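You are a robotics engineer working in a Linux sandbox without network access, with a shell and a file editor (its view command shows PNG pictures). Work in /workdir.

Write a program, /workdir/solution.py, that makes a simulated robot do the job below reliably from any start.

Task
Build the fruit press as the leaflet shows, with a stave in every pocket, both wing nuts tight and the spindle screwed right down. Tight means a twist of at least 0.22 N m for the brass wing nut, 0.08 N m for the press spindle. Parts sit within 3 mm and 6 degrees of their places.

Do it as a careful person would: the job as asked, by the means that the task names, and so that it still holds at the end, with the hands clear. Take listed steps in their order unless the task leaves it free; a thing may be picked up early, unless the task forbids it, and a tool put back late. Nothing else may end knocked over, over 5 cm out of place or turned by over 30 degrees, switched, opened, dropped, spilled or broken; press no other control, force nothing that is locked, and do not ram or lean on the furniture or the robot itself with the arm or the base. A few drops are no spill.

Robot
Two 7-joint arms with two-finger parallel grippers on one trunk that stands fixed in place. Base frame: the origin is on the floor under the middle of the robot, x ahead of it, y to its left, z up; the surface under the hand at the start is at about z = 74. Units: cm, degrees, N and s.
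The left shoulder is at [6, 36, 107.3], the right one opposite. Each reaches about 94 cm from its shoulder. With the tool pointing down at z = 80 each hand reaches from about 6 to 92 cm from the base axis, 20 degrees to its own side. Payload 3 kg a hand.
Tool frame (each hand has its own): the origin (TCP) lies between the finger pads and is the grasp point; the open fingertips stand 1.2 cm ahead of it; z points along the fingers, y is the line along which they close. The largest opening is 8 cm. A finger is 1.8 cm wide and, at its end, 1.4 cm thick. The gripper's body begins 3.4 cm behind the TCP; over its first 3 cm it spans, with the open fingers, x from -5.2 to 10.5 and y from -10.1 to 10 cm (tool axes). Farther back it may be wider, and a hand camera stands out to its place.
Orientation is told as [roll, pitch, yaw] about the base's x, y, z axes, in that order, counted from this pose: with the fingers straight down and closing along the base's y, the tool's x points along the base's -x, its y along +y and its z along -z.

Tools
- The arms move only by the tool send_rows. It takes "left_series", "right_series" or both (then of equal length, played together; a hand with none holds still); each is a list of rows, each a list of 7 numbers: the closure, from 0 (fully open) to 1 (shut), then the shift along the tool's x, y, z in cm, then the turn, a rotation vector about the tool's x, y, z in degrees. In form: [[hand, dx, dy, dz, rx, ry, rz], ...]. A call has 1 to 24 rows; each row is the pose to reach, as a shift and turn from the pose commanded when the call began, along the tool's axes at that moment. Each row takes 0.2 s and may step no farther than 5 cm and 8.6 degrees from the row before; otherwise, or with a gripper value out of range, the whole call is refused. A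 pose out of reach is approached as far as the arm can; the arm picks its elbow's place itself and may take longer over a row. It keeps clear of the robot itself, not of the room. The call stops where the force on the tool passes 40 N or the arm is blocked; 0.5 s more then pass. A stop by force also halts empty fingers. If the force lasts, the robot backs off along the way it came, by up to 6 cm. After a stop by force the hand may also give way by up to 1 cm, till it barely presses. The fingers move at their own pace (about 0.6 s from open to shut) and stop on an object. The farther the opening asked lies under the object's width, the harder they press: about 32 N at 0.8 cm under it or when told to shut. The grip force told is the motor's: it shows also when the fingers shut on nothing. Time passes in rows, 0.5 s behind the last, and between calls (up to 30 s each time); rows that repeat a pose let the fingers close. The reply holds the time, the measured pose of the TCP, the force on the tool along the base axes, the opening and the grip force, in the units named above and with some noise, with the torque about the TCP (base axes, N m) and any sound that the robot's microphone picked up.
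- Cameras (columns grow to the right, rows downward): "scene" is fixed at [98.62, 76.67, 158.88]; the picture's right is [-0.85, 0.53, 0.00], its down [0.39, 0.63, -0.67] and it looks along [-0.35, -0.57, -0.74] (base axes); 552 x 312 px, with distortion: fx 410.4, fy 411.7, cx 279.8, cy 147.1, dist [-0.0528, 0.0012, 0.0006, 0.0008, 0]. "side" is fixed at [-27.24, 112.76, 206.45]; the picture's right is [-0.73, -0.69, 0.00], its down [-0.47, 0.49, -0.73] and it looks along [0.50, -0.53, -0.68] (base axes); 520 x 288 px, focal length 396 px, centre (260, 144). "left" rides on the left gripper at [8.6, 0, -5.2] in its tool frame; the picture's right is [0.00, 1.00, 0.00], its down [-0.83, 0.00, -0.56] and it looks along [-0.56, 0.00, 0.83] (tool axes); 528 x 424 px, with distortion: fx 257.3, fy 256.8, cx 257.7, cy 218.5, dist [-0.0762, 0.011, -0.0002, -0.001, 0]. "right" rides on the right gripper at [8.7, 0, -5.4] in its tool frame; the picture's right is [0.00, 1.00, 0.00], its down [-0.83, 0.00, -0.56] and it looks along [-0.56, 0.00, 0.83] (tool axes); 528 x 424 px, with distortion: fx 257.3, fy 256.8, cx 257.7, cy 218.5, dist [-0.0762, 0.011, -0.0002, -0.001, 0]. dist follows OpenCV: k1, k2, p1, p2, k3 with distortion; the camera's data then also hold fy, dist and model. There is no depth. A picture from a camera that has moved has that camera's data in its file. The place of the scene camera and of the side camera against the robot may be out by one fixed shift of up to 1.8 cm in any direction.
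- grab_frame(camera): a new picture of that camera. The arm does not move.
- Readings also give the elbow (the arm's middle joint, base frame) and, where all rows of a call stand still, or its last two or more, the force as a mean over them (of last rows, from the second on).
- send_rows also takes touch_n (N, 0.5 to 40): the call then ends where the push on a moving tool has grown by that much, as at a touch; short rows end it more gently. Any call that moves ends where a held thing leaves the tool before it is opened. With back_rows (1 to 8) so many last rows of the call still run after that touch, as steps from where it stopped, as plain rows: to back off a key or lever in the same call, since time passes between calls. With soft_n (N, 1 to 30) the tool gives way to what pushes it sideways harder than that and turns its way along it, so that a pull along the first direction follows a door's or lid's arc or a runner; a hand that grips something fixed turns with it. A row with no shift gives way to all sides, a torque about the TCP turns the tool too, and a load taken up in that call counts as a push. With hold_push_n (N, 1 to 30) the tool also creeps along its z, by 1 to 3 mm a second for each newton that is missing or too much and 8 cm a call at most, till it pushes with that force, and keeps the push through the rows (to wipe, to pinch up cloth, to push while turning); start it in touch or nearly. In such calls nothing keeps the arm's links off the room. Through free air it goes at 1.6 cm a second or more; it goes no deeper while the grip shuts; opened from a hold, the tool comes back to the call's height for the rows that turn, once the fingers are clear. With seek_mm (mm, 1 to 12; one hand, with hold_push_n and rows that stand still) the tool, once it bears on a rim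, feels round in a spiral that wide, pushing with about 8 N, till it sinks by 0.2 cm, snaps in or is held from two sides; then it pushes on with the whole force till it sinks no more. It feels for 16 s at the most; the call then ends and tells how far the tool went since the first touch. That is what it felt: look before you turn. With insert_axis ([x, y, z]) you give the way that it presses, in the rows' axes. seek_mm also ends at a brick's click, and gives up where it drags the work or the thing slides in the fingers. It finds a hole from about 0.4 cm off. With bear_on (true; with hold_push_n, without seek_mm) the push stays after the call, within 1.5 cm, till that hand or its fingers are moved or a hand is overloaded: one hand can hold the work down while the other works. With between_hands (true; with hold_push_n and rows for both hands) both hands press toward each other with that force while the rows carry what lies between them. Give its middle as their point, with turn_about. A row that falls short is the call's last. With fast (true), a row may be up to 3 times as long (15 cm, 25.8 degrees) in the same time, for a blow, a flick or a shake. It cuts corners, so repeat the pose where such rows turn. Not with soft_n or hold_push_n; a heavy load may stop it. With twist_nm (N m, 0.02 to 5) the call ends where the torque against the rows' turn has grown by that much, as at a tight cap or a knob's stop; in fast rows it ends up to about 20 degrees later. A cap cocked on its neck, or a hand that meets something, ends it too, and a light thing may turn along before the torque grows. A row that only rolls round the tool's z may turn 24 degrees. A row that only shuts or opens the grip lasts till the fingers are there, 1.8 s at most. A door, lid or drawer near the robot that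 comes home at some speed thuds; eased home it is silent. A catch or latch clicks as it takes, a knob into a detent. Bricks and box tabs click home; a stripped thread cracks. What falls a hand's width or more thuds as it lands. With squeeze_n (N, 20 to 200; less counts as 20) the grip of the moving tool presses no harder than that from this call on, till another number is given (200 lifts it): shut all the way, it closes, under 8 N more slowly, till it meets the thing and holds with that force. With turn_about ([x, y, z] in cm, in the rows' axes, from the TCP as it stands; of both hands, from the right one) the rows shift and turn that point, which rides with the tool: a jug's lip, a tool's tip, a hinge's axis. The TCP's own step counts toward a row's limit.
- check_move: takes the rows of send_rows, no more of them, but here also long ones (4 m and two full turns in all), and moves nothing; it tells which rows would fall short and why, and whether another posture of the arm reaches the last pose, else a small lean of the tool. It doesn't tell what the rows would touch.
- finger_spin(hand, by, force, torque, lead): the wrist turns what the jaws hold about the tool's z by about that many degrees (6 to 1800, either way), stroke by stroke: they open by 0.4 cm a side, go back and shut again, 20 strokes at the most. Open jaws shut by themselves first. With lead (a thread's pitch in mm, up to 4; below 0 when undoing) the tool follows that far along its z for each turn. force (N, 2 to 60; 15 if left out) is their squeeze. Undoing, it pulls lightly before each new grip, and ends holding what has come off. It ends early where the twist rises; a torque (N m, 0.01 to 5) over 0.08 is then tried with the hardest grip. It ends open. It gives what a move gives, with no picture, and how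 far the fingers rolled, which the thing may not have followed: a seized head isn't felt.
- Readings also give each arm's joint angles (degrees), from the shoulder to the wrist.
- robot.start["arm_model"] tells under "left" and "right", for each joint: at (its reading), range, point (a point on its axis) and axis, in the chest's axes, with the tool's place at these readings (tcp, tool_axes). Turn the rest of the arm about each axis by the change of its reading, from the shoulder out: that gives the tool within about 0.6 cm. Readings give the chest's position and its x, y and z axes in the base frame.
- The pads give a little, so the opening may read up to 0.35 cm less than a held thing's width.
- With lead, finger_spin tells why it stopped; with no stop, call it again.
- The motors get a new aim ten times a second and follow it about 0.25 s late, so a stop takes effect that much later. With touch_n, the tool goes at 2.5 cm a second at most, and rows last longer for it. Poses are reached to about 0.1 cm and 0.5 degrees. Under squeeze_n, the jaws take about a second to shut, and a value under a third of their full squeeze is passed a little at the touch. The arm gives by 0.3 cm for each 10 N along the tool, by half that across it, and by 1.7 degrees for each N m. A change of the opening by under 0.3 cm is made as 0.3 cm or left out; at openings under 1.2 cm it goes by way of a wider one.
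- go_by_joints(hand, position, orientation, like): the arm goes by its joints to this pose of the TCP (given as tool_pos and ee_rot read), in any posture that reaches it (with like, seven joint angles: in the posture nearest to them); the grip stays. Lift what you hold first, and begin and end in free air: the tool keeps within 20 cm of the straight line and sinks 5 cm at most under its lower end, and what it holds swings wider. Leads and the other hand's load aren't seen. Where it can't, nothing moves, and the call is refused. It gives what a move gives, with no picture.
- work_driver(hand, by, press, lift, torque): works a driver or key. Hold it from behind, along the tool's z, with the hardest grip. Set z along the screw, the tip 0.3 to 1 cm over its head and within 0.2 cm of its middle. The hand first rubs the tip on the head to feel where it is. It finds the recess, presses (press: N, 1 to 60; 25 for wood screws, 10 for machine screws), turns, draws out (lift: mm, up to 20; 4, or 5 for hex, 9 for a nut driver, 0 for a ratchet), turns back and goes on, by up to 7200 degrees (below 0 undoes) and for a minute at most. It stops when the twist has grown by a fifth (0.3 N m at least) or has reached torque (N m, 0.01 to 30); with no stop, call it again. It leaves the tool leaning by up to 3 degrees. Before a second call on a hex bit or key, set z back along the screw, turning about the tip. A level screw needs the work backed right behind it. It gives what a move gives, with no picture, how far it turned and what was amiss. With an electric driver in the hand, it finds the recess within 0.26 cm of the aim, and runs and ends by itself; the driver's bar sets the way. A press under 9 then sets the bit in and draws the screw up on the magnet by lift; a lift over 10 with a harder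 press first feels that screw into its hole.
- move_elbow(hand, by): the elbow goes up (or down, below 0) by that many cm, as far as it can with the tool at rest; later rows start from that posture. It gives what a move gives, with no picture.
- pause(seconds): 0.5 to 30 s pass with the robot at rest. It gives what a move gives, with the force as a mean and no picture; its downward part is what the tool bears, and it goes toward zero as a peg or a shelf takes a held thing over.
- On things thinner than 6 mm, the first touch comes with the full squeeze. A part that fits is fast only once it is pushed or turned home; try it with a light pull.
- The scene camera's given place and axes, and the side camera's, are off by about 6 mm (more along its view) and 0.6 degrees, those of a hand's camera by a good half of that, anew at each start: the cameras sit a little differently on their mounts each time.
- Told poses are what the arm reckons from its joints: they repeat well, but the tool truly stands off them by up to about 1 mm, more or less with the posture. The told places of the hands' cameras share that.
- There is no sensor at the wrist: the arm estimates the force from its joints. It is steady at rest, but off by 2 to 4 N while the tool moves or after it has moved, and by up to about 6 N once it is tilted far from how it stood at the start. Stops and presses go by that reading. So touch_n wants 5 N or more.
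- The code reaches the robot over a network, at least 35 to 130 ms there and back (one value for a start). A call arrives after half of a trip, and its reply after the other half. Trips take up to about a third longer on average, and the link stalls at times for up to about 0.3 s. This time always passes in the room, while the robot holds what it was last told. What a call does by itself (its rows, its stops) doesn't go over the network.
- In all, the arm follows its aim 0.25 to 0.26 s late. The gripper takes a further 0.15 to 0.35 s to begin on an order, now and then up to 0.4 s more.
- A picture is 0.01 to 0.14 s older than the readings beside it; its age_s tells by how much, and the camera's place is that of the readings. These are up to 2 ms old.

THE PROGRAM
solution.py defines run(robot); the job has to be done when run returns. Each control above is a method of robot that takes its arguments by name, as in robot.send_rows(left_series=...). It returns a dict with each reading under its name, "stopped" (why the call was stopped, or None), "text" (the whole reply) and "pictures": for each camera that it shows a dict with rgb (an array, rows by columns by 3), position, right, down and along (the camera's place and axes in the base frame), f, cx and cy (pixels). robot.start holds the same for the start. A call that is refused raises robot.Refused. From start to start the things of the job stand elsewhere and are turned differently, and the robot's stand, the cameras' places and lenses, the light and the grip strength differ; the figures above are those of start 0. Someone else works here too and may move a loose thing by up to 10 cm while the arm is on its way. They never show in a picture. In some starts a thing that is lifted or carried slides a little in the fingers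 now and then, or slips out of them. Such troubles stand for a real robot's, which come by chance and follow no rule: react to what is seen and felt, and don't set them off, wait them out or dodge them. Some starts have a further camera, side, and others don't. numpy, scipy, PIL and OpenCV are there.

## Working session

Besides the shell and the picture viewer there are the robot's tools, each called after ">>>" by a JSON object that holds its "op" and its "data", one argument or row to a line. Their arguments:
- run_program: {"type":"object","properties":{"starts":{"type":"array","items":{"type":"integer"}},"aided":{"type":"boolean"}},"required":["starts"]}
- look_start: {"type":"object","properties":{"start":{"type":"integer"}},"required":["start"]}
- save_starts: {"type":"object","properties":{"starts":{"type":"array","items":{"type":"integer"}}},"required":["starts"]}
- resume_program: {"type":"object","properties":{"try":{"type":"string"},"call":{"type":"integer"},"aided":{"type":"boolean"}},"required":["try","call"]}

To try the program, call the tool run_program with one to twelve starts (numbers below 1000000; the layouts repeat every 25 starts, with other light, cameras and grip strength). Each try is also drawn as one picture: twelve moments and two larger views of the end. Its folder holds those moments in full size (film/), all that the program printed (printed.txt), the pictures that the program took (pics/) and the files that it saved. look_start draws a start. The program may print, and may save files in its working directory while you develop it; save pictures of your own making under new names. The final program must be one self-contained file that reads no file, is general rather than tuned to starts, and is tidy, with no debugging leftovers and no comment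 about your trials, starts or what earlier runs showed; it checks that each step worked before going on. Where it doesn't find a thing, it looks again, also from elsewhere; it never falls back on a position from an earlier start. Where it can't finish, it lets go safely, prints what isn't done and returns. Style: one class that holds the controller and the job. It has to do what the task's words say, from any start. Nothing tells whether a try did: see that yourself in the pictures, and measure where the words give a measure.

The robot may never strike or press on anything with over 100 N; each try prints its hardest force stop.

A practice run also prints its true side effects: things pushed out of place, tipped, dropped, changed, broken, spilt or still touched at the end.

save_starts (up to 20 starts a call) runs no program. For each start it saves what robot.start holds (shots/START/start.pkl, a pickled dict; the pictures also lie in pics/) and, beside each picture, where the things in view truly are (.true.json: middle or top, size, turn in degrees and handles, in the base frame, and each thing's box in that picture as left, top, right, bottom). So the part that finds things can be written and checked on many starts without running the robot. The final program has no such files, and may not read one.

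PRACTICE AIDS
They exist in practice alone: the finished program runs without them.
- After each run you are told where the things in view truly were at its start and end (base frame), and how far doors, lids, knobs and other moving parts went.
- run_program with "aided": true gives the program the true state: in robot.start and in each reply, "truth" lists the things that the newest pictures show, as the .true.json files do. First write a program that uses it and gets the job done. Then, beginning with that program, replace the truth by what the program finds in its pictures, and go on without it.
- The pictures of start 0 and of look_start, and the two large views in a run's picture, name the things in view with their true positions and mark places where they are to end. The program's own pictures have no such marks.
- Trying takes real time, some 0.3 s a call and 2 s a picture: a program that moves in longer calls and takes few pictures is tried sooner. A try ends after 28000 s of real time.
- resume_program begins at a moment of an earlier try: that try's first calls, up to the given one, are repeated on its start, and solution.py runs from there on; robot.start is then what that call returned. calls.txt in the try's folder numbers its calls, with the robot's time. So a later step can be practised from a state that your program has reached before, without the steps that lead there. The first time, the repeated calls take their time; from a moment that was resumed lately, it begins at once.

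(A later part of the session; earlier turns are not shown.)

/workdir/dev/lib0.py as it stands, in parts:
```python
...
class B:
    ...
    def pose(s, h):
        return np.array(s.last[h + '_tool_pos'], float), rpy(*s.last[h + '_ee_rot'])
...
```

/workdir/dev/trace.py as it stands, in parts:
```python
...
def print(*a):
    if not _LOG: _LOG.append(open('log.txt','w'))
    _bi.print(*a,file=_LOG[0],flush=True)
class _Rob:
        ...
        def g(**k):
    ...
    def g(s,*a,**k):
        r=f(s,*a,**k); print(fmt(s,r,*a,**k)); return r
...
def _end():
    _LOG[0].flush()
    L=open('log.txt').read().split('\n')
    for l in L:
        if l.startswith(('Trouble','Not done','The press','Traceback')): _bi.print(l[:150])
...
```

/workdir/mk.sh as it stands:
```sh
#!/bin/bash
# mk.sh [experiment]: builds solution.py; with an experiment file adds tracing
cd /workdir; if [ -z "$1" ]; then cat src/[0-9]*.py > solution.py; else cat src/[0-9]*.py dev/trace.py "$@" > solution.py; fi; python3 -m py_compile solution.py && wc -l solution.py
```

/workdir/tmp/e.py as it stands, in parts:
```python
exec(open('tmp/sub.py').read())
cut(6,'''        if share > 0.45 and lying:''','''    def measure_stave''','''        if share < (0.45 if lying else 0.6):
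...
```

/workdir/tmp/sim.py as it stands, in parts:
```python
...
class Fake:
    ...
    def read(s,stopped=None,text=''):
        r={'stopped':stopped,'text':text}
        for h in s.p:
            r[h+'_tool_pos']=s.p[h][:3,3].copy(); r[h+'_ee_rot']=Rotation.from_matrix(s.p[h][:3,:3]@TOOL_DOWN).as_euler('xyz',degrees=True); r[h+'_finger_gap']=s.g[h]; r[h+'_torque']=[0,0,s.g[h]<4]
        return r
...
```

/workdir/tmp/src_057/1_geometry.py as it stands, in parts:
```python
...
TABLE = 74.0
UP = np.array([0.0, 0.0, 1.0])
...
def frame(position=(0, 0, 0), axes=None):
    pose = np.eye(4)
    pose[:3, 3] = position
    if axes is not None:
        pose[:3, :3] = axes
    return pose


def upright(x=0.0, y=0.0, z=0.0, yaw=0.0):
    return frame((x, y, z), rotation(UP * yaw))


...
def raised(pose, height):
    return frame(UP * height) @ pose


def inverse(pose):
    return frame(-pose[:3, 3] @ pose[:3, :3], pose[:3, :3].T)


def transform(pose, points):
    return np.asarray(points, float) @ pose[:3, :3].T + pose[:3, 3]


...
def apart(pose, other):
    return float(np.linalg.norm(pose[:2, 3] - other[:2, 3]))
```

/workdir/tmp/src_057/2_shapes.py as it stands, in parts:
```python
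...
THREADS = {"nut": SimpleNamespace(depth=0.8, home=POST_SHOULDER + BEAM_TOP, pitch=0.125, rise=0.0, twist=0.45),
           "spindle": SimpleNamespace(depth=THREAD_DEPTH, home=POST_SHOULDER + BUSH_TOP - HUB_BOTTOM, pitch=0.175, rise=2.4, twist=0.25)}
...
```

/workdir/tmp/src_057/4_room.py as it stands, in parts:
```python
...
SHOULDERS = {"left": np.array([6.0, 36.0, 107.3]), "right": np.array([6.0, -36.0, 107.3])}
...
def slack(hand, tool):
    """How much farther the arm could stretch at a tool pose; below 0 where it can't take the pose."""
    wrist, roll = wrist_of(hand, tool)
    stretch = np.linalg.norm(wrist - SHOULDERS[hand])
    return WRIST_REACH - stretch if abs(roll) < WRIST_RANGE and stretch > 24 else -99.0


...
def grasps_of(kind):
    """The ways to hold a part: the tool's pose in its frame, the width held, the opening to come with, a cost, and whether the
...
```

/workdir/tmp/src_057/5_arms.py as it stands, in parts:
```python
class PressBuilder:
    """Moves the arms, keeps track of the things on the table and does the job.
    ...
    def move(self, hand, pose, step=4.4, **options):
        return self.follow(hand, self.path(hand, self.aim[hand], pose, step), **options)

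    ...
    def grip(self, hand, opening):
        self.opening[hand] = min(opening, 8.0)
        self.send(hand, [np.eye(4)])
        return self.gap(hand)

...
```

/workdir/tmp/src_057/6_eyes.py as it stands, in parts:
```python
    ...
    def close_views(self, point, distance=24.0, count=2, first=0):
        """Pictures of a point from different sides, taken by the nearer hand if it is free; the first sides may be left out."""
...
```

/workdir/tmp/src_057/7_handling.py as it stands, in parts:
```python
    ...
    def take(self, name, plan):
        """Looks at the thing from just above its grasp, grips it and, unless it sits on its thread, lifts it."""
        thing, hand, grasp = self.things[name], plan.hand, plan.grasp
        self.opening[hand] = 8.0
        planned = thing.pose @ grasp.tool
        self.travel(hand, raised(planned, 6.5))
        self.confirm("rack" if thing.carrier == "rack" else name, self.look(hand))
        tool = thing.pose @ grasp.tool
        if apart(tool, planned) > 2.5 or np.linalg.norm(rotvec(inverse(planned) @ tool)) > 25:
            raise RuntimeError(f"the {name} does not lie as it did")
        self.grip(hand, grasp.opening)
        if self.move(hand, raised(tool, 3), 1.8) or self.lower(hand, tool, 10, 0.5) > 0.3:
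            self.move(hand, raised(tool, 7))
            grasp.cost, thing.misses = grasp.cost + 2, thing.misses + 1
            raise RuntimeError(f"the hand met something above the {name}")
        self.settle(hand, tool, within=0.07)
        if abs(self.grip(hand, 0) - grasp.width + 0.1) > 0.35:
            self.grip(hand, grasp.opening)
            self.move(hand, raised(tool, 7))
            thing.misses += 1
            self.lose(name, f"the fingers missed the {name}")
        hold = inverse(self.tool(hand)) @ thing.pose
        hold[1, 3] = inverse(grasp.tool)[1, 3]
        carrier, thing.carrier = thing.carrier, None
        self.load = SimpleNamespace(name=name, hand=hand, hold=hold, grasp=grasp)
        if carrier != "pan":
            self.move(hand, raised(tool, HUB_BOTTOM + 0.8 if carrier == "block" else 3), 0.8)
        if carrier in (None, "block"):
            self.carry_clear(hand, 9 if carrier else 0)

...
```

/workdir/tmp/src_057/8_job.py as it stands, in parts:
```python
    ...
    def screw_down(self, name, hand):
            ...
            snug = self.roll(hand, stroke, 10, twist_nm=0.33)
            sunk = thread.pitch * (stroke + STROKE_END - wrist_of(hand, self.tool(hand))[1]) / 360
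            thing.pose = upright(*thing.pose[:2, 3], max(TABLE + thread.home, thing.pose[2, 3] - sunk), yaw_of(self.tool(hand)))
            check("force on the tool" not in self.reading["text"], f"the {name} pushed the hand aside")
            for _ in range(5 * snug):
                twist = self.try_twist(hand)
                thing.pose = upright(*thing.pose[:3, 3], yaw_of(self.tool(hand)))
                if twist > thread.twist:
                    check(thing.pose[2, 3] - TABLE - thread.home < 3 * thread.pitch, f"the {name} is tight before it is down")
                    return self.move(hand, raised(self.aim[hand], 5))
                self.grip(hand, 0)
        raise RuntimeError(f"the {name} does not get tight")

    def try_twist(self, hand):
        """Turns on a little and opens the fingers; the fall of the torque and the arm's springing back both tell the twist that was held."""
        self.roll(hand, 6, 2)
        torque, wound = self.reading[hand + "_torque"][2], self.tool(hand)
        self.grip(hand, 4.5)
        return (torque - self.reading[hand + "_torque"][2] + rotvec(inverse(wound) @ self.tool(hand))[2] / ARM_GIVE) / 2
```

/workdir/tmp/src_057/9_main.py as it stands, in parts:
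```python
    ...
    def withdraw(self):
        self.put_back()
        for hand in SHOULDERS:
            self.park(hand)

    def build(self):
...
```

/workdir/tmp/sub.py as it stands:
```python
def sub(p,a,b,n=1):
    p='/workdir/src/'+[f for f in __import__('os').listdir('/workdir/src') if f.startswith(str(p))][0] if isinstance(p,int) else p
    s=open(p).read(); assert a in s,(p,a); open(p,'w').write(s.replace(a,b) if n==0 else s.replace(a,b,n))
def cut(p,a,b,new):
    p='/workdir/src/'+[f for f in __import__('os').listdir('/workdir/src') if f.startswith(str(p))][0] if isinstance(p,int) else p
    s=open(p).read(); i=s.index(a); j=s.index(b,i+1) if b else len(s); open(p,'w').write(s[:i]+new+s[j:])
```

View /workdir/runs/057_start85/film.png

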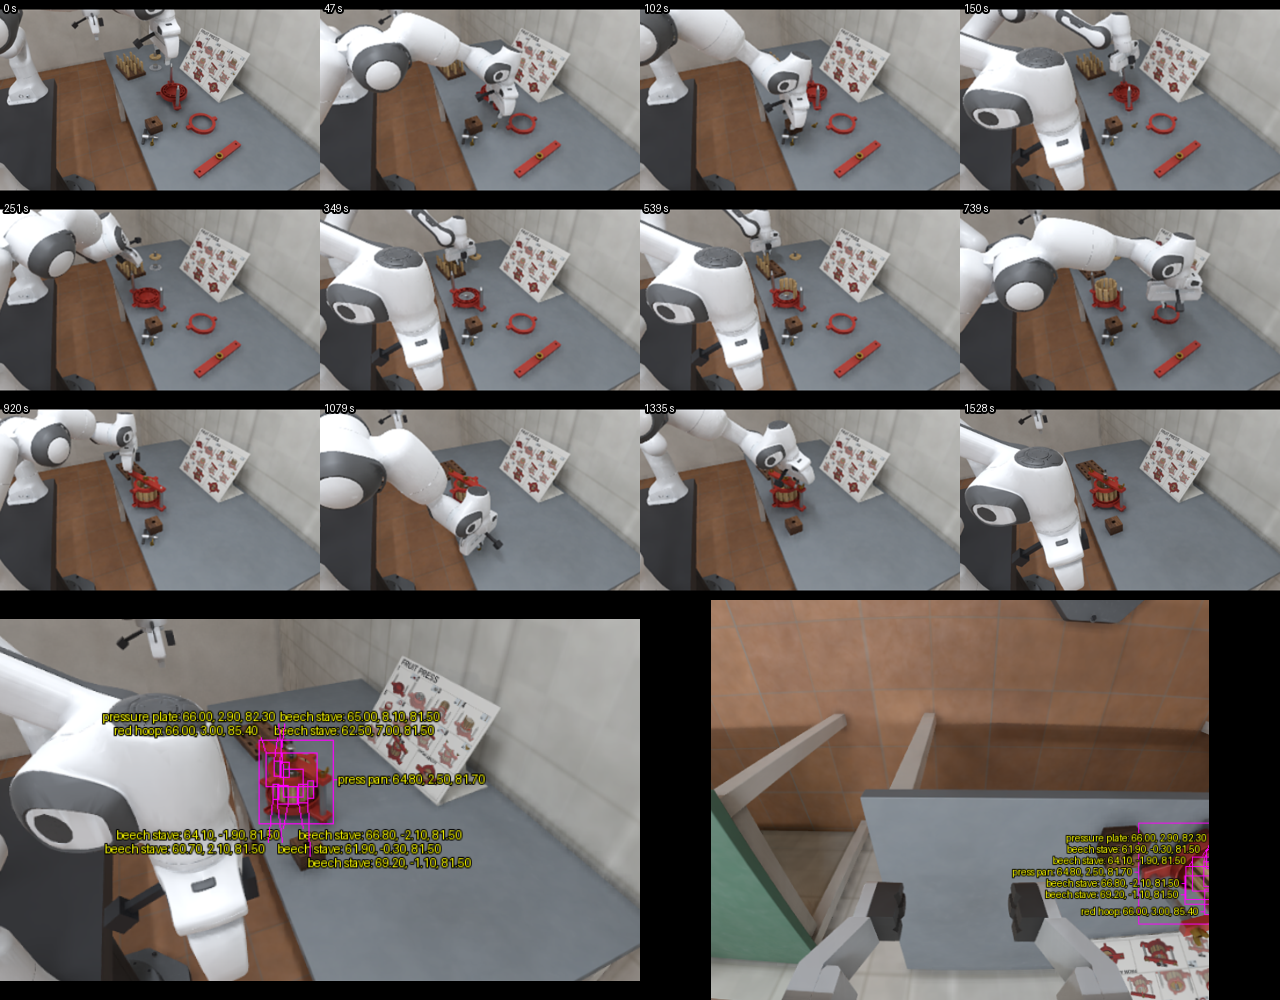

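```bash
cd /workdir; sed -n '/===== fasten (.spindle/,$p' runs/057_start97/log.txt | cut -c1-200 | awk '/fit share/{n++; if(n>0){last=$0}; print; next} {print}' | head -120 | tail -75; ls runs/057_start97/pics | tail -5
```

```text
    lower left -0.05 err [-0.01  0.02] [0.08 0.06 0.2 ] c644 t1085.7 r [  62.45  -28.27   75.58 -229.7    39.9 ] F[-2.7, -1.9, 0.1] M[0.14, -0.04, 0.6] gap 4.42
    grip 2.34
  took spindle cost 3.1 at [  65.16  -31.5    75.19 -139.9    90.  ] c647 t1089.1 r [  62.44  -28.26   78.67 -230.04   39.9 ] F[-1.5, -1.6, -1.8] M[0.12, 0.09, 0.48] gap 2.34
     v89 fit share 1.00 moved [0.08 0.02 0.02] [ 0.13 -0.76  0.54] 
     v89 fit share 0.96 moved [0.09 0.02 0.02] [ 0.13 -1.03  0.74] 
     v89 fit share 1.00 moved [0.07 0.02 0.02] [ 0.12 -0.49  0.35] 
     v89 fit share 1.00 moved [0.08 0.02 0.02] [ 0.23 -0.72  0.19] 
     v89 fit share 1.00 moved [0.08 0.02 0.02] [ 0.25 -0.71  0.19] 
     v89 fit share 1.00 moved [0.08 0.01 0.52] [ 0.32 -0.72  0.19] 
     v89 fit share 0.75 moved [ 0.09 -0.25  0.11] [-2.72 -0.17  0.07] 
     v89 fit share 0.55 moved [ 0.06 -0.4  -0.3 ] [-0.57 -0.73  0.22] 
     v89 fit share 0.42 moved [ 0.1   0.05 -0.08] [ 2.1  -0.75  0.15] 
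    hold [ 2.93 -0.13  3.02] [-38.64  39.54 -84.69]
    lower left 0.01 err [0.08 0.07] [ 0.16 -0.01 -0.14] c653 t1102.1 r [59.   13.58 91.19 87.77 50.11] F[0.8, 0.5, 3.5] M[0.18, -0.16, -0.11] gap 2.34
     v90 fit share 0.33 moved [-0.02  0.09  0.06] [0.   0.   1.28] 
     v90 fit share 0.35 moved [0.22 0.21 0.07] [0.   0.   3.79] 
     v90 fit share 0.60 moved [ 0.48  0.35 -0.07] [ 0.    0.   -8.96] 
     v90 fit share 0.23 moved [ 0.04  0.01 -0.01] [ 0.    0.   -0.81] 
     v90 fit share 0.38 moved [0.32 0.22 0.03] [0.   0.   3.23] 
     v90 fit share 0.81 moved [ 0.54  0.32 -0.13] [ 0.   0.  17.3] 
     v90 fit share 0.37 moved [0.01 0.1  0.01] [ 0.    0.   -0.99] 
     v90 fit share 0.81 moved [ 0.54  0.32 -0.13] [0.  0.  3.3] 
     v90 fit share 0.81 moved [ 0.54  0.32 -0.13] [0.  0.  3.3] 
     v90 fit share 0.46 moved [ 0.12 -0.08 -0.03] [ 0.    0.   -2.43] 
     v90 fit share 0.36 moved [ 0.53 -0.06 -0.06] [ 0.    0.   -2.27] 
     v90 fit share 0.81 moved [ 0.54  0.32 -0.13] [  0.    0.  -10.7] 
     v90 fit share 0.36 moved [-0.04  0.11 -0.01] [0.   0.   0.16] 
     v90 fit share 0.54 moved [ 0.46  0.34 -0.04] [ 0.    0.   -1.03] 
     v90 fit share 0.55 moved [ 0.51  0.32 -0.1 ] [ 0.    0.   -4.88] 
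    lower left -0.00 err [ 0.01 -0.1 ] [-0.3   0.09 -0.02] c664 t1124.2 l [59.54 14.16 92.87  1.8   0.32] F[0.1, -1.1, -0.2] M[0.12, 0.22, -0.09] gap 4.58
      !! 667 send_rows ['stopped in row 1 (left hand): the force on the tool passed its limit at 40 N (the readings are from after the stop); the commanded pose is now the measured one']
    grip 2.4
  took spindle cost 0.1 at [  59.53   14.26   86.37 -178.18    0.  ] c667 t1126.9 l [59.32 13.92 92.9   1.8   0.14] F[0.05, -2.06, 0.61] M[0.1, 0.15, -0.08] gap 2.4
    roll 180 -> -110 c669 t1131.7 l [  58.82   13.93   92.81 -177.8     0.  ] F[-0.5, -0.3, 5.0] M[0.33, 0.18, -0.09] gap 2.4
    roll -180 -> 70 c674 t1139.1 l [58.75 13.73 95.21  2.4   0.  ] F[1.8, -1.9, 0.0] M[0.19, 0.33, -0.2] gap 4.51
    grip 2.34
    roll 180 -> -110 c677 t1146.5 l [  59.2    13.94   92.78 -177.7     0.3 ] F[6.8, -1.3, -0.1] M[0.13, 0.32, -0.16] gap 2.34
    roll -180 -> 71 c680 t1150.9 l [58.92 13.91 95.29  2.8   0.22] F[1.7, -2.6, -1.7] M[0.39, 0.07, -0.24] gap 4.45
    grip 2.34
    roll 180 -> -110 c684 t1159.2 l [  59.11   13.93   92.71 -177.7     0.2 ] F[4.6, -2.6, 0.0] M[0.27, 0.24, 0.06] gap 2.34
    roll -180 -> 70 c687 t1163.3 l [58.98 13.96 95.18  2.8   0.3 ] F[-0.1, -3.1, 0.1] M[0.47, 0.21, -0.11] gap 4.45
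    grip 2.34
    roll 180 -> -110 c690 t1170.0 l [  59.18   13.94   92.63 -177.6     0.14] F[7.0, -1.7, 0.8] M[0.19, 0.29, -0.21] gap 2.34
    roll -180 -> 70 c693 t1174.5 l [58.98 13.95 95.11  2.9   0.22] F[1.7, -0.5, -0.1] M[0.06, 0.49, -0.24] gap 4.45
    grip 2.34
    roll 180 -> -110 c696 t1181.0 l [  59.16   13.94   92.51 -177.9     0.14] F[5.1, -1.2, -0.1] M[0.11, 0.1, -0.16] gap 2.34
    roll -180 -> 70 c699 t1185.4 l [59.01 13.96 95.02  2.1   0.2 ] F[-0.6, -1.9, 0.7] M[0.18, 0.26, -0.09] gap 4.45
    grip 2.34
    roll 180 -> -110 c702 t1193.0 l [  59.13   13.93   92.45 -177.7     0.2 ] F[6.0, -1.6, -0.8] M[0.24, 0.52, -0.02] gap 2.34
    roll -180 -> 71 c705 t1197.0 l [58.99 13.88 94.9   3.    0.14] F[1.5, -2.5, 0.0] M[0.33, 0.32, -0.18] gap 4.45
    grip 2.34
    roll 180 -> -110 c708 t1203.7 l [  59.19   13.94   92.37 -177.8     0.14] F[8.2, -5.6, -0.6] M[0.29, 0.28, -0.15] gap 2.34
    roll -180 -> 70 c711 t1208.2 l [58.94 13.99 94.86  2.9   0.22] F[1.4, -2.2, 0.0] M[0.18, 0.33, -0.25] gap 4.45
    grip 2.34
    roll 180 -> -110 c714 t1215.6 l [  59.2    13.93   92.19 -177.8     0.14] F[4.7, -2.0, 2.2] M[0.16, 0.07, -0.11] gap 2.34
    roll -180 -> 70 c717 t1220.1 l [59.01 13.92 94.77  2.3   0.2 ] F[-0.2, -2.4, -1.4] M[0.25, 0.27, -0.29] gap 4.45
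    grip 2.34
    roll 180 -> -110 c720 t1226.9 l [  59.15   13.93   92.15 -178.      0.22] F[3.6, -1.7, -0.7] M[0.09, 0.23, -0.26] gap 2.34
    roll -180 -> 70 c723 t1231.1 l [58.99 13.88 94.67  2.6   0.14] F[0.7, -0.5, -0.7] M[0.07, 0.29, -0.12] gap 4.45
    grip 2.34
    roll 180 -> -110 c726 t1237.2 l [  59.15   13.95   92.07 -177.9     0.1 ] F[6.2, -4.6, -0.5] M[0.27, 0.21, -0.15] gap 2.34
    roll -180 -> 70 c729 t1241.8 l [59.   13.97 94.54  2.4   0.32] F[0.7, -1.7, 1.2] M[0.26, 0.33, -0.08] gap 4.45
    grip 2.34
    roll 180 -> -110 c732 t1248.4 l [  59.11   13.95   91.97 -177.6     0.22] F[2.1, -3.1, -1.4] M[0.32, 0.11, -0.18] gap 2.34
    roll -180 -> 70 c735 t1252.6 l [58.98 13.98 94.49  2.9   0.1 ] F[0.9, -1.7, -0.5] M[0.25, 0.18, -0.31] gap 4.45
    grip 2.34
      !! 739 send_rows ['stopped in row 18 (left hand): the torque grew by the amount asked; the commanded pose is now the measured one']
    roll 180 -> -108 c739 t1260.8 l [  59.09   13.95   91.94 -175.6     0.2 ] F[1.4, -2.0, -0.7] M[0.06, 0.38, -0.1] gap 2.34 STOP
    roll 6 -> -114 c740 t1261.9 l [  59.08   13.94   91.94 -181.1     0.1 ] F[5.6, -2.9, -1.4] M[0.36, 0.51, 0.03] gap 2.34
    twist 0.28 drop 0.26 spring 0.29
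== STATE fastenspindle after call 742
The spindle is in place.
===== withdraw () c 742 t 1264.2 v 90
== STATE withdraw after call 745
The press is built.
695_right.png
705_right.json
705_right.png
716_left.json
716_left.png
```

```bash
cd /workdir; for d in runs/057_* runs/053_*; do echo $d $(grep -E "took spindle" $d/log.txt | tail -1 | cut -c1-170) "|" $(grep -E "^    pan True" $d/log.txt | tail -1); done; grep -n -B14 -A3 "fingers missed the hoop" runs/057_start85/log.txt | cut -c1-200
```

```text
runs/057_start100 took spindle cost 0.1 at [57.96 13.01 86.42 3.16 0. ] c673 t1172.7 l [57.99 13.55 92.85 3.4 0.14] F[-1.81, 7.38, 2.81] M[-0.28, 0.02, -0.01] gap 2.41 | pan True [ 57.85 13.5 74. -29.15 0. ]
runs/057_start101 took spindle cost 0.1 at [ 65.63 11.46 86.43 -181.08 0. ] c699 t1242.7 l [65.55 11.05 92.94 -1.2 0.14] F[0.04, -2.45, -1.09] M[-0.27, 0.16, 0.12] gap 2.35 | pan True [ 65.33 11.12 74. -46.45 0. ]
runs/057_start102 took spindle cost 0.0 at [62.51 7.82 86.27 87.08 0. ] c706 t1167.8 l [ 62.54 7.82 92.79 -92.9 0.3 ] F[-0.8, -0.35, -0.16] M[0.03, -0.21, 0.03] gap 2.39 | pan True [ 62.65 8.58 74. -60.15 0. ]
runs/057_start103 took spindle cost 0.0 at [ 59.21 -0.04 86.47 -130.64 0. ] c654 t1111.6 r [59.6 -0.3 93.03 49.2 0.2 ] F[6.1, -0.7, 0.72] M[-0.27, -0.07, -0.05] gap 2.35 | pan True [ 59.59 -0.38 74. -99.08 0. ]
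runs/057_start83 took spindle cost 0.1 at [ 65.26 10.39 86.42 -188.06 0. ] c725 t1257.2 l [65.23 10.4 92.91 -8.2 0.1 ] F[-0.76, 2.55, -0.52] M[-0.35, -0.03, 0.17] gap 2.34 | pan True [ 65.18 10.42 74. -232.47 0. ]
runs/057_start85 took spindle cost 0.0 at [66.09 2.58 86.59 72.98 0. ] c784 t1366.3 r [65.9 2.8 93.02 73.2 0.1 ] F[-0.51, 2.4, 0.94] M[-0.05, 0.17, 0.12] gap 2.35 | pan True [ 65.82 2.94 74. -245.11 0. ]
runs/057_start94 took spindle cost 0.0 at [ 64.65 5.04 86.42 -225.64 0. ] c697 t1214.5 l [ 64.65 5.04 92.91 -45.9 0.14] F[-0.68, 0.6, 0.4] M[-0.13, -0.03, 0.11] gap 2.34 | pan True [ 64.5 5. 74. -218.91 0. ]
runs/057_start95 took spindle cost 0.1 at [ 65.84 5.32 86.46 -176.06 0. ] c709 t1187.1 l [65.82 5.32 92.98 3.8 0.14] F[1.1, -0.23, 0.61] M[0.22, 0.09, 0.13] gap 2.35 | pan True [ 65.82 5.32 74. -55.76 0. ]
runs/057_start96 took spindle cost 0.0 at [ 63.55 -2.78 86.37 -138.26 0. ] c686 t1187.2 r [63.77 -3.14 92.86 41.6 0.14] F[2.45, -2.87, 0.75] M[0.17, 0.09, -0.03] gap 2.36 | pan True [63.63 -3.26 74. 84.26 0. ]
runs/057_start97 took spindle cost 0.1 at [ 59.53 14.26 86.37 -178.18 0. ] c667 t1126.9 l [59.32 13.92 92.9 1.8 0.14] F[0.05, -2.06, 0.61] M[0.1, 0.15, -0.08] gap 2.4 | pan True [ 59. 13.94 74. -226.47 0. ]
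runs/057_start98 took spindle cost 0.1 at [ 65.63 0.38 86.44 -21.77 0. ] c693 t1171.9 l [ 65.63 0.4 92.91 -21.8 0.28] F[0.25, 1.34, 0.21] M[0.05, 0.08, 0.15] gap 2.38 | pan True [ 65.55 0.37 74. -65.83 0. ]
runs/057_start99 took spindle cost 0.0 at [64.65 4.89 86.4 74.15 0. ] c736 t1283.5 l [ 64.31 4.98 92.88 -105.6 0.14] F[-9.24, 3.4, 2.88] M[0.2, 0.01, 0.24] gap 2.38 | pan True [ 64.3 5.14 74. -63.35 0. ]
runs/053_start80 took spindle cost 0.1 at [ 50.35 11.3 86.32 -134.8 0. ] c674 t1076.4 l [ 50.7 11.3 92.9 -134.8 0.22] F[4.66, -0.77, -0.06] M[-0.13, -0.12, -0.07] | pan True [50.86 11.49 74. 12.41 0. ]
runs/053_start83 took spindle cost 0.0 at [ 65.44 10.64 86.39 -62.01 0. ] c763 t1280.9 l [ 65.43 10.63 92.89 -62.1 0.32] F[-0.81, 1.16, -1.84] M[-0.23, 0.04, 0.1] gap 2.38 | pan True [ 65.4 10.74 74. -226.13 0. ]
runs/053_start84 took spindle cost 0.1 at [ 62.52 0.58 86.5 -167.61 0. ] c656 t1062.0 r [62.55 0.6 93. 12.5 0.1 ] F[0.75, 0.4, -0.58] M[-0.12, 0.2, -0.06] gap 2.34 | pan True [ 62.56 0.55 74. -213.16 0. ]
runs/053_start85 | pan True [ 65.63 4.15 74. -246.44 0. ]
runs/053_start86 took spindle cost 0.1 at [ 68.24 7.88 86.39 -128.58 0. ] c841 t1366.1 l [ 68.25 7.91 92.88 -128.8 0.32] F[-1.64, 2.43, 1.91] M[-0.39, -0.2, -0.06] g | pan True [ 68.24 7.99 74. -235.26 0. ]
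runs/053_start87 took spindle cost 0.0 at [65.41 8.58 86.42 72.78 0. ] c937 t1532.3 l [ 65.46 8.6 92.98 -107.3 0.1 ] F[2.01, -0.63, 4.6] M[-0.19, 0.32, -0.06] gap 2.34 | pan True [ 65.5 8.64 74. -56.04 0. ]
runs/053_start88 took spindle cost 0.1 at [ 58.57 2.54 86.38 -151.61 0. ] c720 t1254.5 r [58.66 2.24 92.85 28.2 0.28] F[1.18, -6.74, 1.4] M[0.14, 0.19, -0.13] gap 2.41 | pan True [ 58.34 1.91 74. -111.27 0. ]
runs/053_start89 took spindle cost 0.1 at [ 66.13 4.91 86.42 -187.68 0. ] c722 t1188.2 l [66.15 4.91 93. -7.6 0.22] F[-0.92, 1.69, -0.2] M[-0.21, -0.24, 0.21] gap 2.38 | pan True [ 66.12 4.92 74. -233.92 0. ]
runs/053_start90 took spindle cost 0.1 at [ 63.83 7.72 86.44 -173.63 0. ] c713 t1169.3 l [63.74 7.27 92.98 6.3 0.14] F[0.35, -3.83, 1.38] M[0.09, 0.21, 0.04] gap 2.38 | pan True [ 63.55 7.27 74. -218.51 0. ]
runs/053_start91 took spindle cost 1.4 at [ 52.06 -26.98 73.96 -254.04 0. ] c675 t1099.9 r [ 58.03 -32.99 83.39 -253.8 0.28] F[-2.0, 0.0, -1.1] M[-0.15, -0.11, 0.06] gap | pan True [ 62.79 -4.41 74. -57.91 0. ]
runs/053_start92 took spindle cost 0.1 at [ 66.15 8.82 86.39 -177.42 0. ] c787 t1340.8 l [66.15 8.8 92.91 2.6 0.1 ] F[0.9, -0.54, 1.89] M[-0.16, 0.09, 0.1] gap 2.34 | pan True [ 66.08 8.86 74. -44.09 0. ]
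runs/053_start93 took spindle cost 0.0 at [ 63.28 -1.98 86.6 -154.33 0. ] c673 t1165.8 r [63.34 -2.01 93.18 25.7 0.32] F[0.19, -1.23, 1.91] M[-0.13, -0.21, 0.15] gap 2.38 | pan True [ 63.77 -2. 74. -99.92 0. ]
395-    hold [-0.17 -0.04  8.66] [   0.8     0.41 -179.94]
396-     v84 fit share 0.92 moved [0. 0. 0.] [0.   0.   0.07] 
397-    pan True [  65.82    2.95   74.   -245.02    0.  ]
398-    lower left 0.33 err [-0.01  0.  ] [-0.06 -0.02  0.06] c440 t700.0 l [66.62 -2.23 85.69 10.1   0.54] F[-1.6, 0.7, 3.0] M[-0.08, -0.2, 0.08] gap 0.82 stop
399-     v85 fit share 0.89 moved [-0.05  0.    0.  ] [0. 0. 0.] 
400-    shown_at stave 12 0.89 colour 0.60
401-== STATE fit_partstave12 after call 444
402-The stave 12 is in place.
403-===== fit_part ('hoop',) c 444 t 703.2 v 85
404-     v86 fit share 0.67 moved [-0.09  0.04  0.  ] [ 0.    0.   -0.04] 
405-     v86 fit share 0.68 moved [-0.09  0.05  0.  ] [0. 0. 0.] 
406-     v86 fit share 0.68 moved [-0.09  0.05  0.  ] [0.   0.   0.01] 
407-    lower left 0.03 err [ 0.04 -0.04] [ 0.3 -0.2 -0.2] c452 t720.9 r [  77.19  -24.11   75.53 -179.2     0.36] F[0.7, 0.6, 1.0] M[-0.11, -0.01, -0.06] gap 3.85
408-    grip 0.0
409:Trouble: the fingers missed the hoop.
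410-     v89 fit share 0.85 moved [0.21 0.25 0.  ] [0.   0.   0.74] 
411-     v89 fit share 0.85 moved [0.21 0.25 0.  ] [0.   0.   0.74] 
412-     v89 fit share 0.86 moved [0.21 0.25 0.  ] [0.   0.   0.74] 
```

```bash
cd /workdir; grep -n "THREADS = " -A4 src/*.py | cut -c1-220; sed -n '/===== fasten (.first nut/,$p' runs/057_start94/log.txt | grep -v "fit share" | grep -v "^    grip\|roll -\|!!.*torque grew" | cut -c1-150 | head -130
```

```text
src/2_shapes.py:22:THREADS = {"nut": SimpleNamespace(depth=0.8, home=POST_SHOULDER + BEAM_TOP, pitch=0.125, rise=0.0, twist=0.45),
src/2_shapes.py-23-           "spindle": SimpleNamespace(depth=THREAD_DEPTH, home=POST_SHOULDER + BUSH_TOP - HUB_BOTTOM, pitch=0.175, rise=2.4, twist=0.25)}
src/2_shapes.py-24-
src/2_shapes.py-25-# Where each part is set down in the pan's frame, in the leaflet's order; threaded parts are screwed on from there.
src/2_shapes.py-26-SEATS = {name: [pose @ upright(yaw=yaw) for yaw in range(0, 360, period)] for name, (pose, period) in {
===== fasten ('first nut',) c 452 t 728.8 v 81
    lower left -0.03 err [0.02 0.01] [-0.08  0.12 -0.1 ] c458 t739.5 r [ 75.18 -29.07  75.42  78.5    0.14] F[-1.5, -0.2, 0.6] M[-0.05, -0.02, 0.0] ga
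  took first nut cost 2.3 at [ 75.16 -29.08  74.    78.6    0.  ] c461 t742.9 r [ 75.1  -29.17  78.4   78.4    0.14] F[-1.4, 0.1, -1.4] M[-0.08, -0.08
    hold [ 0.04 -0.01  1.66] [-0.01  0.81  0.33]
    pan True [  64.39    5.12   74.   -216.59    0.  ]
    lower left 0.50 err [ 0.03 -0.02] [ 0.14 -0.01 -0.09] c470 t758.5 r [  55.59   11.64   91.21 -130.4     0.71] F[0.2, 1.0, 2.0] M[-0.27, -0.05, 0.0
    roll 251 -> -110 c471 t762.5 r [ 55.75  11.67  91.15 -21.3    0.57] F[2.5, 2.6, 4.5] M[-0.24, 0.16, 0.18] gap 1.37
    roll 179 -> -110 c481 t779.7 r [ 55.64  11.68  90.77 -21.4    0.14] F[1.3, 4.0, -1.0] M[-0.18, -0.05, -0.1] gap 1.44
    roll 180 -> -110 c486 t793.0 r [ 55.62  11.68  90.68 -20.8    0.2 ] F[-0.4, 1.1, -1.2] M[-0.01, -0.02, 0.09] gap 1.48
    roll 180 -> -110 c491 t804.2 r [ 55.6   11.67  90.58 -21.3    0.28] F[3.3, 3.2, -0.6] M[-0.1, -0.01, 0.06] gap 1.48
    roll 180 -> -110 c496 t814.8 r [ 55.67  11.65  90.67 -21.3    0.1 ] F[1.7, 1.2, -0.5] M[-0.06, 0.11, -0.14] gap 1.44
    roll 180 -> -110 c501 t826.5 r [ 55.65  11.63  90.51 -21.6    0.1 ] F[2.8, 0.2, -1.5] M[-0.07, -0.08, -0.05] gap 1.44
    roll 180 -> -110 c506 t838.1 r [ 55.6   11.67  90.5  -21.2    0.22] F[-1.3, -1.1, -0.5] M[0.07, -0.1, 0.09] gap 1.44
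    roll 180 -> -110 c511 t848.4 r [ 55.61  11.67  90.35 -21.1    0.28] F[-1.0, -2.5, 0.0] M[-0.1, 0.03, 0.06] gap 1.48
    roll 180 -> -110 c516 t858.8 r [ 55.61  11.68  90.34 -21.1    0.3 ] F[-1.3, -0.1, -1.1] M[0.02, -0.15, 0.12] gap 1.44
    roll 180 -> -110 c521 t870.1 r [ 55.63  11.65  90.18 -20.7    0.32] F[-0.5, 0.6, -2.4] M[-0.03, -0.09, 0.05] gap 1.48
    roll 180 -> -110 c526 t881.4 r [ 55.56  11.67  90.18 -21.1    0.2 ] F[-0.2, 0.0, -2.5] M[0.19, 0.04, 0.0] gap 1.48
    roll 180 -> -51 c531 t892.4 r [55.59 11.67 90.23 37.5   0.2 ] F[-1.8, -0.2, -1.6] M[0.04, 0.12, 0.13] gap 1.44 STOP
    roll 6 -> -57 c532 t893.5 r [55.6  11.67 90.26 32.2   0.22] F[-1.6, 0.1, 1.8] M[0.0, -0.11, 0.29] gap 1.48
    twist 0.31 drop 0.14 spring 0.47
    roll 6 -> -63 c535 t898.4 r [55.6  11.69 90.12 26.    0.22] F[-1.1, 0.3, -0.3] M[-0.07, 0.0, 0.24] gap 1.55
    twist 0.25 drop 0.20 spring 0.29
    roll 6 -> -69 c538 t902.8 r [55.58 11.68 90.09 20.    0.36] F[-0.4, 0.3, 0.3] M[0.06, -0.01, 0.18] gap 1.58
    twist 0.31 drop 0.20 spring 0.41
    roll 6 -> -75 c541 t906.9 r [55.6  11.67 90.12 13.3   0.36] F[-1.1, 0.2, -1.4] M[0.03, 0.12, 0.09] gap 1.55
    twist 0.03 drop 0.07 spring 0.00
    roll 6 -> -81 c544 t910.7 r [55.61 11.67 90.16  7.4   0.36] F[-0.6, -0.8, 1.8] M[-0.02, 0.05, 0.03] gap 1.51
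    twist 0.06 drop 0.06 spring 0.06
    roll 0 -> -81 c548 t915.7 r [55.63 11.68 90.07  7.3   0.36] F[-1.0, -0.4, -2.3] M[0.16, 0.0, -0.07] gap 4.46
    roll 28 -> -99 c551 t919.4 r [ 55.52  11.7   90.15 -10.4    0.1 ] F[-0.2, 1.4, 0.0] M[-0.06, 0.04, 0.22] gap 1.44 STOP
    roll 6 -> -105 c552 t920.6 r [ 55.52  11.7   90.18 -15.8    0.14] F[0.1, -1.1, 1.4] M[0.17, 0.26, 0.26] gap 1.48
    twist 0.29 drop 0.28 spring 0.29
    roll 6 -> -110 c555 t924.2 r [ 55.56  11.67  90.1  -21.5    0.14] F[1.2, 1.4, -1.3] M[-0.18, 0.19, 0.52] gap 1.51
    twist 0.50 drop 0.41 spring 0.59
== STATE fastenfirstnut after call 557
The first nut is in place.
===== fasten ('second nut',) c 557 t 926.5 v 83
    lower left 0.03 err [-0.02 -0.06] [-0.33 -0.14 -0.02] c563 t936.6 r [ 53.22 -26.91  76.13  57.     0.36] F[0.2, 0.8, 0.1] M[0.15, 0.21, 0.07] gap 
  took second nut cost 1.5 at [  53.24  -26.85   74.   -212.98    0.  ] c569 t944.6 r [ 59.23 -26.8   79.08  57.     0.1 ] F[-1.0, -0.3, 0.4] M[0.03, 
    hold [-0.02 -0.    2.11] [  0.22  -0.26 -89.77]
    pan True [  64.3     5.12   74.   -216.97    0.  ]
    lower left 0.37 err [0.1  0.01] [ 0.05 -0.32  0.  ] c576 t958.5 r [  73.2    -1.48   91.53 -147.9     0.61] F[2.5, 1.1, 0.1] M[0.21, 0.04, -0.09] 
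    roll 250 -> -110 c577 t963.8 r [ 73.24  -1.47  91.44 -37.4    0.28] F[-0.2, -0.5, 6.8] M[-0.05, -0.09, 0.04] gap 3.46
    roll 90 -> -110 c585 t975.8 r [ 73.09  -1.35  90.74 -38.1    0.36] F[2.1, 2.5, -1.7] M[0.18, -0.05, 0.01] gap 1.55
    roll 180 -> -110 c590 t988.8 r [ 73.27  -1.65  90.82 -38.     0.2 ] F[8.7, -0.7, -0.6] M[0.02, 0.05, -0.05] gap 1.51
    roll 180 -> -110 c595 t1000.5 r [ 73.2   -1.63  90.64 -38.     0.1 ] F[3.5, -1.6, -0.6] M[-0.12, 0.07, 0.07] gap 1.55
    roll 180 -> -110 c600 t1010.8 r [ 73.18  -1.61  90.77 -38.1    0.3 ] F[2.7, -2.1, 1.5] M[-0.01, -0.08, 0.1] gap 1.4
    roll 180 -> -110 c605 t1021.9 r [ 73.28  -1.68  90.53 -38.1    0.14] F[4.9, 0.4, -0.8] M[-0.05, 0.13, 0.11] gap 1.48
    roll 180 -> -110 c610 t1032.8 r [ 73.35  -1.78  90.53 -37.9    0.2 ] F[6.8, -0.7, 0.2] M[0.02, 0.21, 0.03] gap 1.44
    roll 180 -> -110 c615 t1043.8 r [ 73.32  -1.74  90.41 -38.     0.22] F[6.9, -0.3, -0.3] M[0.09, -0.19, 0.03] gap 1.48
    roll 180 -> -110 c620 t1057.0 r [ 73.35  -1.74  90.35 -38.2    0.1 ] F[6.0, -2.4, -0.5] M[-0.09, -0.18, -0.01] gap 1.44
    roll 180 -> -110 c625 t1069.7 r [ 73.36  -1.74  90.36 -38.3    0.41] F[5.6, -1.9, -0.6] M[0.19, -0.12, 0.08] gap 1.44
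    roll 179 -> -110 c630 t1080.6 r [ 73.37  -1.84  90.29 -38.1    0.51] F[5.6, -3.1, -0.7] M[0.02, 0.07, 0.09] gap 1.44
    roll 180 -> -110 c635 t1091.3 r [ 73.45  -1.83  90.22 -37.9    0.22] F[6.8, -3.6, -0.6] M[0.01, 0.01, 0.05] gap 1.44
    roll 180 -> 16 c640 t1100.4 r [73.28 -1.41 90.16 88.    0.58] F[-1.8, 0.5, -0.7] M[0.04, -0.28, -0.01] gap 1.44 STOP
    roll 6 -> 11 c641 t1101.6 r [73.29 -1.42 90.17 83.1   0.73] F[-2.5, -0.9, -1.0] M[0.05, -0.18, 0.29] gap 1.48
    twist 0.42 drop 0.37 spring 0.47
    roll 6 -> 5 c644 t1105.9 r [73.31 -1.44 90.18 77.2   0.85] F[-0.3, 0.0, -0.7] M[-0.16, -0.2, 0.42] gap 1.48
    twist 0.52 drop 0.46 spring 0.59
== STATE fastensecondnut after call 646
The second nut is in place.
===== fasten ('spindle',) c 646 t 1108.1 v 85
    pan True [  64.5     5.     74.   -218.91    0.  ]
    lower left -0.05 err [-0.04 -0.05] [ 0.19  0.06 -0.1 ] c658 t1137.2 r [  59.97   -9.47   75.57 -251.6     0.2 ] F[0.2, 0.2, -1.0] M[-0.07, -0.02, 
  took spindle cost 2.6 at [ 66.85  -9.98  75.19 -71.5   90.  ] c661 t1140.6 r [  60.09   -9.46   78.59 -251.6     0.2 ] F[-1.3, 0.0, -3.4] M[0.09, -0
    lower left 0.82 err [ 0.08 -0.01] [-0.03 -0.22  0.17] c663 t1147.7 r [ 65.67 -30.77  75.61  18.4    0.41] F[-2.4, 1.6, 2.3] M[-0.02, 0.17, 0.04] g
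    lower left -0.05 err [ 0.04 -0.05] [-0.05  0.15 -0.16] c671 t1162.7 r [  63.64  -33.67   75.58 -252.13   40.  ] F[-0.7, 0.5, -0.2] M[0.06, 0.06, 0
  took spindle cost 1.6 at [  64.9   -37.61   75.19 -161.97   90.  ] c674 t1166.7 r [  63.67  -33.65   78.66 -252.16   39.9 ] F[0.3, 0.1, -1.4] M[0.25
    hold [ 2.98 -0.09  2.93] [-39.06  39.7  -84.09]
    lower left -0.00 err [0.02 0.03] [0.02 0.09 0.13] c680 t1179.3 r [  64.51    4.67   91.16 -264.03   50.41] F[-2.1, 1.7, -1.5] M[-0.08, 0.23, -0.23
Trouble: the spindle does not lie as it did.
    lower left -0.01 err [-0.01  0.02] [0.14 0.14 0.14] c695 t1211.7 l [ 64.64   5.06  92.91 -45.5    0.2 ] F[-1.5, 0.4, 1.1] M[-0.01, -0.33, 0.17] ga
  took spindle cost 0.0 at [  64.65    5.04   86.42 -225.64    0.  ] c697 t1214.5 l [ 64.65   5.04  92.91 -45.9    0.14] F[-0.68, 0.6, 0.4] M[-0.13, -
    roll 137 -> -110 c699 t1218.4 l [  64.69    5.02   92.85 -183.1     0.14] F[3.4, 1.4, 2.8] M[-0.08, -0.11, 0.28] gap 2.34
    roll 180 -> -110 c708 t1234.0 l [  64.84    5.     92.84 -182.6     0.61] F[13.5, 0.1, 0.2] M[-0.15, -0.19, 0.33] gap 2.34
    roll 180 -> -110 c715 t1246.8 l [  64.8     5.01   92.78 -183.2     0.1 ] F[8.6, -2.7, 0.2] M[0.12, -0.4, 0.27] gap 2.34
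    roll 180 -> -110 c721 t1258.1 l [  64.78    5.03   92.65 -183.2     0.1 ] F[11.0, -1.9, 0.3] M[-0.07, -0.38, 0.29] gap 2.34
    roll 180 -> -110 c727 t1269.6 l [  64.85    5.     92.51 -182.7     0.1 ] F[9.9, -2.0, 0.0] M[0.17, -0.47, 0.36] gap 2.34
    roll 180 -> 8 c733 t1279.9 l [ 64.58   5.18  92.49 -64.9    0.14] F[-1.3, 1.0, 0.4] M[0.11, -0.22, 0.36] gap 2.34 STOP
    roll 6 -> 2 c734 t1281.1 l [ 64.6    5.19  92.49 -71.     0.14] F[-1.4, 0.9, 1.6] M[-0.07, -0.44, 0.38] gap 2.34
    twist -0.01 drop -0.02 spring 0.00
    roll 6 -> -4 c737 t1285.4 l [ 64.62   5.19  92.48 -76.9    0.14] F[0.1, 0.7, -1.3] M[-0.13, -0.13, 0.03] gap 2.34
    twist -0.01 drop -0.02 spring 0.00
    roll 6 -> -10 c740 t1289.1 l [ 64.63   5.19  92.48 -83.1    0.14] F[3.3, 0.0, -0.1] M[0.01, 0.0, 0.23] gap 2.34
    twist -0.01 drop -0.07 spring 0.06
    roll 6 -> -16 c743 t1292.7 l [ 64.67   5.17  92.49 -88.8    0.1 ] F[2.5, -0.1, -0.5] M[0.18, -0.22, 0.31] gap 2.34
    twist -0.01 drop -0.01 spring 0.00
    roll 6 -> -22 c746 t1296.3 l [ 64.64   5.15  92.49 -95.1    0.1 ] F[2.8, -0.7, 0.6] M[0.01, -0.15, 0.34] gap 2.34
    twist 0.00 drop 0.00 spring 0.00
    roll 88 -> -110 c755 t1308.2 l [  64.66    5.03   92.5  -182.6     0.14] F[7.8, -1.7, 0.7] M[-0.01, -0.14, 0.13] gap 2.34
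    roll 180 -> -110 c761 t1319.7 l [  64.8     5.02   92.37 -182.8     0.1 ] F[7.7, -0.6, -0.6] M[0.16, -0.14, 0.05] gap 2.34
    roll 180 -> -110 c767 t1332.9 l [  64.8     5.02   92.31 -182.6     0.1 ] F[9.3, -3.4, -1.4] M[0.07, -0.09, 0.26] gap 2.34
    roll 180 -> -110 c773 t1345.3 l [  64.82    5.02   92.25 -183.      0.2 ] F[10.2, -2.1, -0.9] M[-0.21, -0.16, 0.13] gap 2.34
    roll 180 -> -110 c779 t1357.1 l [  64.86    5.01   92.2  -183.      0.1 ] F[12.6, -1.5, 0.6] M[-0.04, -0.4, 0.22] gap 2.34
    roll 180 -> -42 c785 t1369.3 l [  64.71    5.16   92.03 -115.1     0.3 ] F[-0.7, 1.4, -0.9] M[0.04, -0.18, 0.35] gap 2.34 STOP
    roll 6 -> -48 c786 t1370.5 l [  64.72    5.15   92.02 -121.1     0.3 ] F[-0.9, -1.9, 0.5] M[0.18, -0.37, 0.37] gap 2.34
    twist -0.01 drop -0.02 spring 0.00
    roll 6 -> -54 c789 t1374.2 l [  64.74    5.15   92.02 -127.1     0.3 ] F[0.0, 0.3, -0.7] M[0.01, -0.3, 0.03] gap 2.34
    twist -0.01 drop -0.02 spring 0.00
    roll 6 -> -60 c792 t1378.3 l [  64.75    5.13   92.02 -132.7     0.3 ] F[-1.3, 0.2, 0.8] M[0.05, -0.34, 0.34] gap 2.34
    twist 0.15 drop 0.01 spring 0.29
    roll 6 -> -66 c795 t1382.7 l [  64.76    5.12   92.02 -138.8     0.3 ] F[5.3, -1.8, 0.0] M[0.01, 0.19, 0.13] gap 2.34
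    twist -0.01 drop -0.01 spring 0.00
    roll 6 -> -72 c798 t1386.7 l [  64.78    5.1    92.05 -144.8     0.3 ] F[5.1, -2.2, 0.4] M[0.06, -0.21, 0.32] gap 2.34
    twist 0.01 drop 0.01 spring 0.00
    roll 38 -> -110 c806 t1397.3 l [  64.48    5.03   92.14 -182.6     0.1 ] F[-0.5, 0.1, -0.5] M[0.07, -0.29, 0.25] gap 2.34
    roll 180 -> -110 c812 t1410.7 l [  64.79    5.02   91.96 -183.1     0.1 ] F[6.6, -1.2, -0.2] M[-0.07, -0.21, 0.23] gap 2.34
    roll 180 -> 42 c818 t1419.6 l [ 64.58   5.06  92.01 -31.2    0.1 ] F[-0.8, 0.8, -0.2] M[0.05, -0.37, 0.0] gap 2.3 STOP
    roll 6 -> 37 c819 t1420.8 l [ 64.59   5.07  92.01 -35.9    0.1 ] F[-1.6, -1.4, -0.6] M[0.22, -0.38, 0.64] gap 2.3
    twist 0.39 drop 0.37 spring 0.41
== STATE fastenspindle after call 821
The spindle is in place.
===== withdraw () c 821 t 1423.0 v 91
== STATE withdraw after call 822
The press is built.
```

```bash
cd /workdir; python3 - <<'EOF'
exec(open('tmp/sub.py').read())
sub(7, '''        """Looks at the thing from just above its grasp, grips it and, unless it sits on its thread, lifts it."""
''', '''        """Looks at the thing from just above its grasp, grips it and, unless it sits on its thread, lifts it.

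        A part may lean on its thread; the fingers close about the thread's axis, which rights it.
        """
''')
sub(7, '''            raise RuntimeError(f"the {name} does not lie as it did")
''', '''            raise RuntimeError(f"the {name} does not lie as it did")
        if thing.carrier == "pan" and apart(tool, planned) < 1:
            tool = tool @ frame(transform(inverse(tool), planned[:3, 3]) * (0, 1, 0))
''')
sub(8, '''f"the {name} is tight before it is down")
''', '''f"the {name} is tight before it is down")
                    print(f"The {name} holds a twist of {twist:.2f} N m.")
''')
EOF
cat > dev/x16.py <<'EOF'
def run(robot):
    try:
        b=PressBuilder(_Rob(robot)); b.build()
        print('=== RECHECK')
        for name in ("first nut","second nut","spindle"):
            th=b.things[name]
            if th.carrier!='pan': continue
            try:
                plan=b.plan(name,[th.pose],[g for g in grasps_of(th.kind)[:2] if any(slack(h,th.pose@g.tool@upright(yaw=30))>0 for h in SHOULDERS)])
                z0=th.pose[2,3]; b.take(name,plan); b.load=None; th.carrier='pan'; hand=plan.hand; R=[]
                for _ in range(3): R.append(round(b.try_twist(hand),2)); b.grip(hand,0)
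                b.grip(hand,4.5); b.move(hand,raised(b.aim[hand],5)); _bi.print('RECHECK',name,R,f'z-home {z0-TABLE-THREADS[th.kind].home:.2f} seen {th.pose[2,3]-TABLE-THREADS[th.kind].home:.2f}')
            except Exception as e: _bi.print('RECHECK',name,'failed',repr(e)); b.load=None
        b.close_views(transform(b.things['pan'].pose,UP*13),24,2); b.withdraw()
    except Exception: print(_tb.format_exc())
    _end()
EOF
./mk.sh dev/x16.py; grep -n "def apart" -A3 src/1_geometry.py; grep -n "def transform" -A3 src/1_geometry.py
```

```text
1989 solution.py
94:def apart(pose, other):
95-    return float(np.linalg.norm(pose[:2, 3] - other[:2, 3]))
96-
57:def transform(pose, points):
58-    return np.asarray(points, float) @ pose[:3, :3].T + pose[:3, 3]
59-
60-
```

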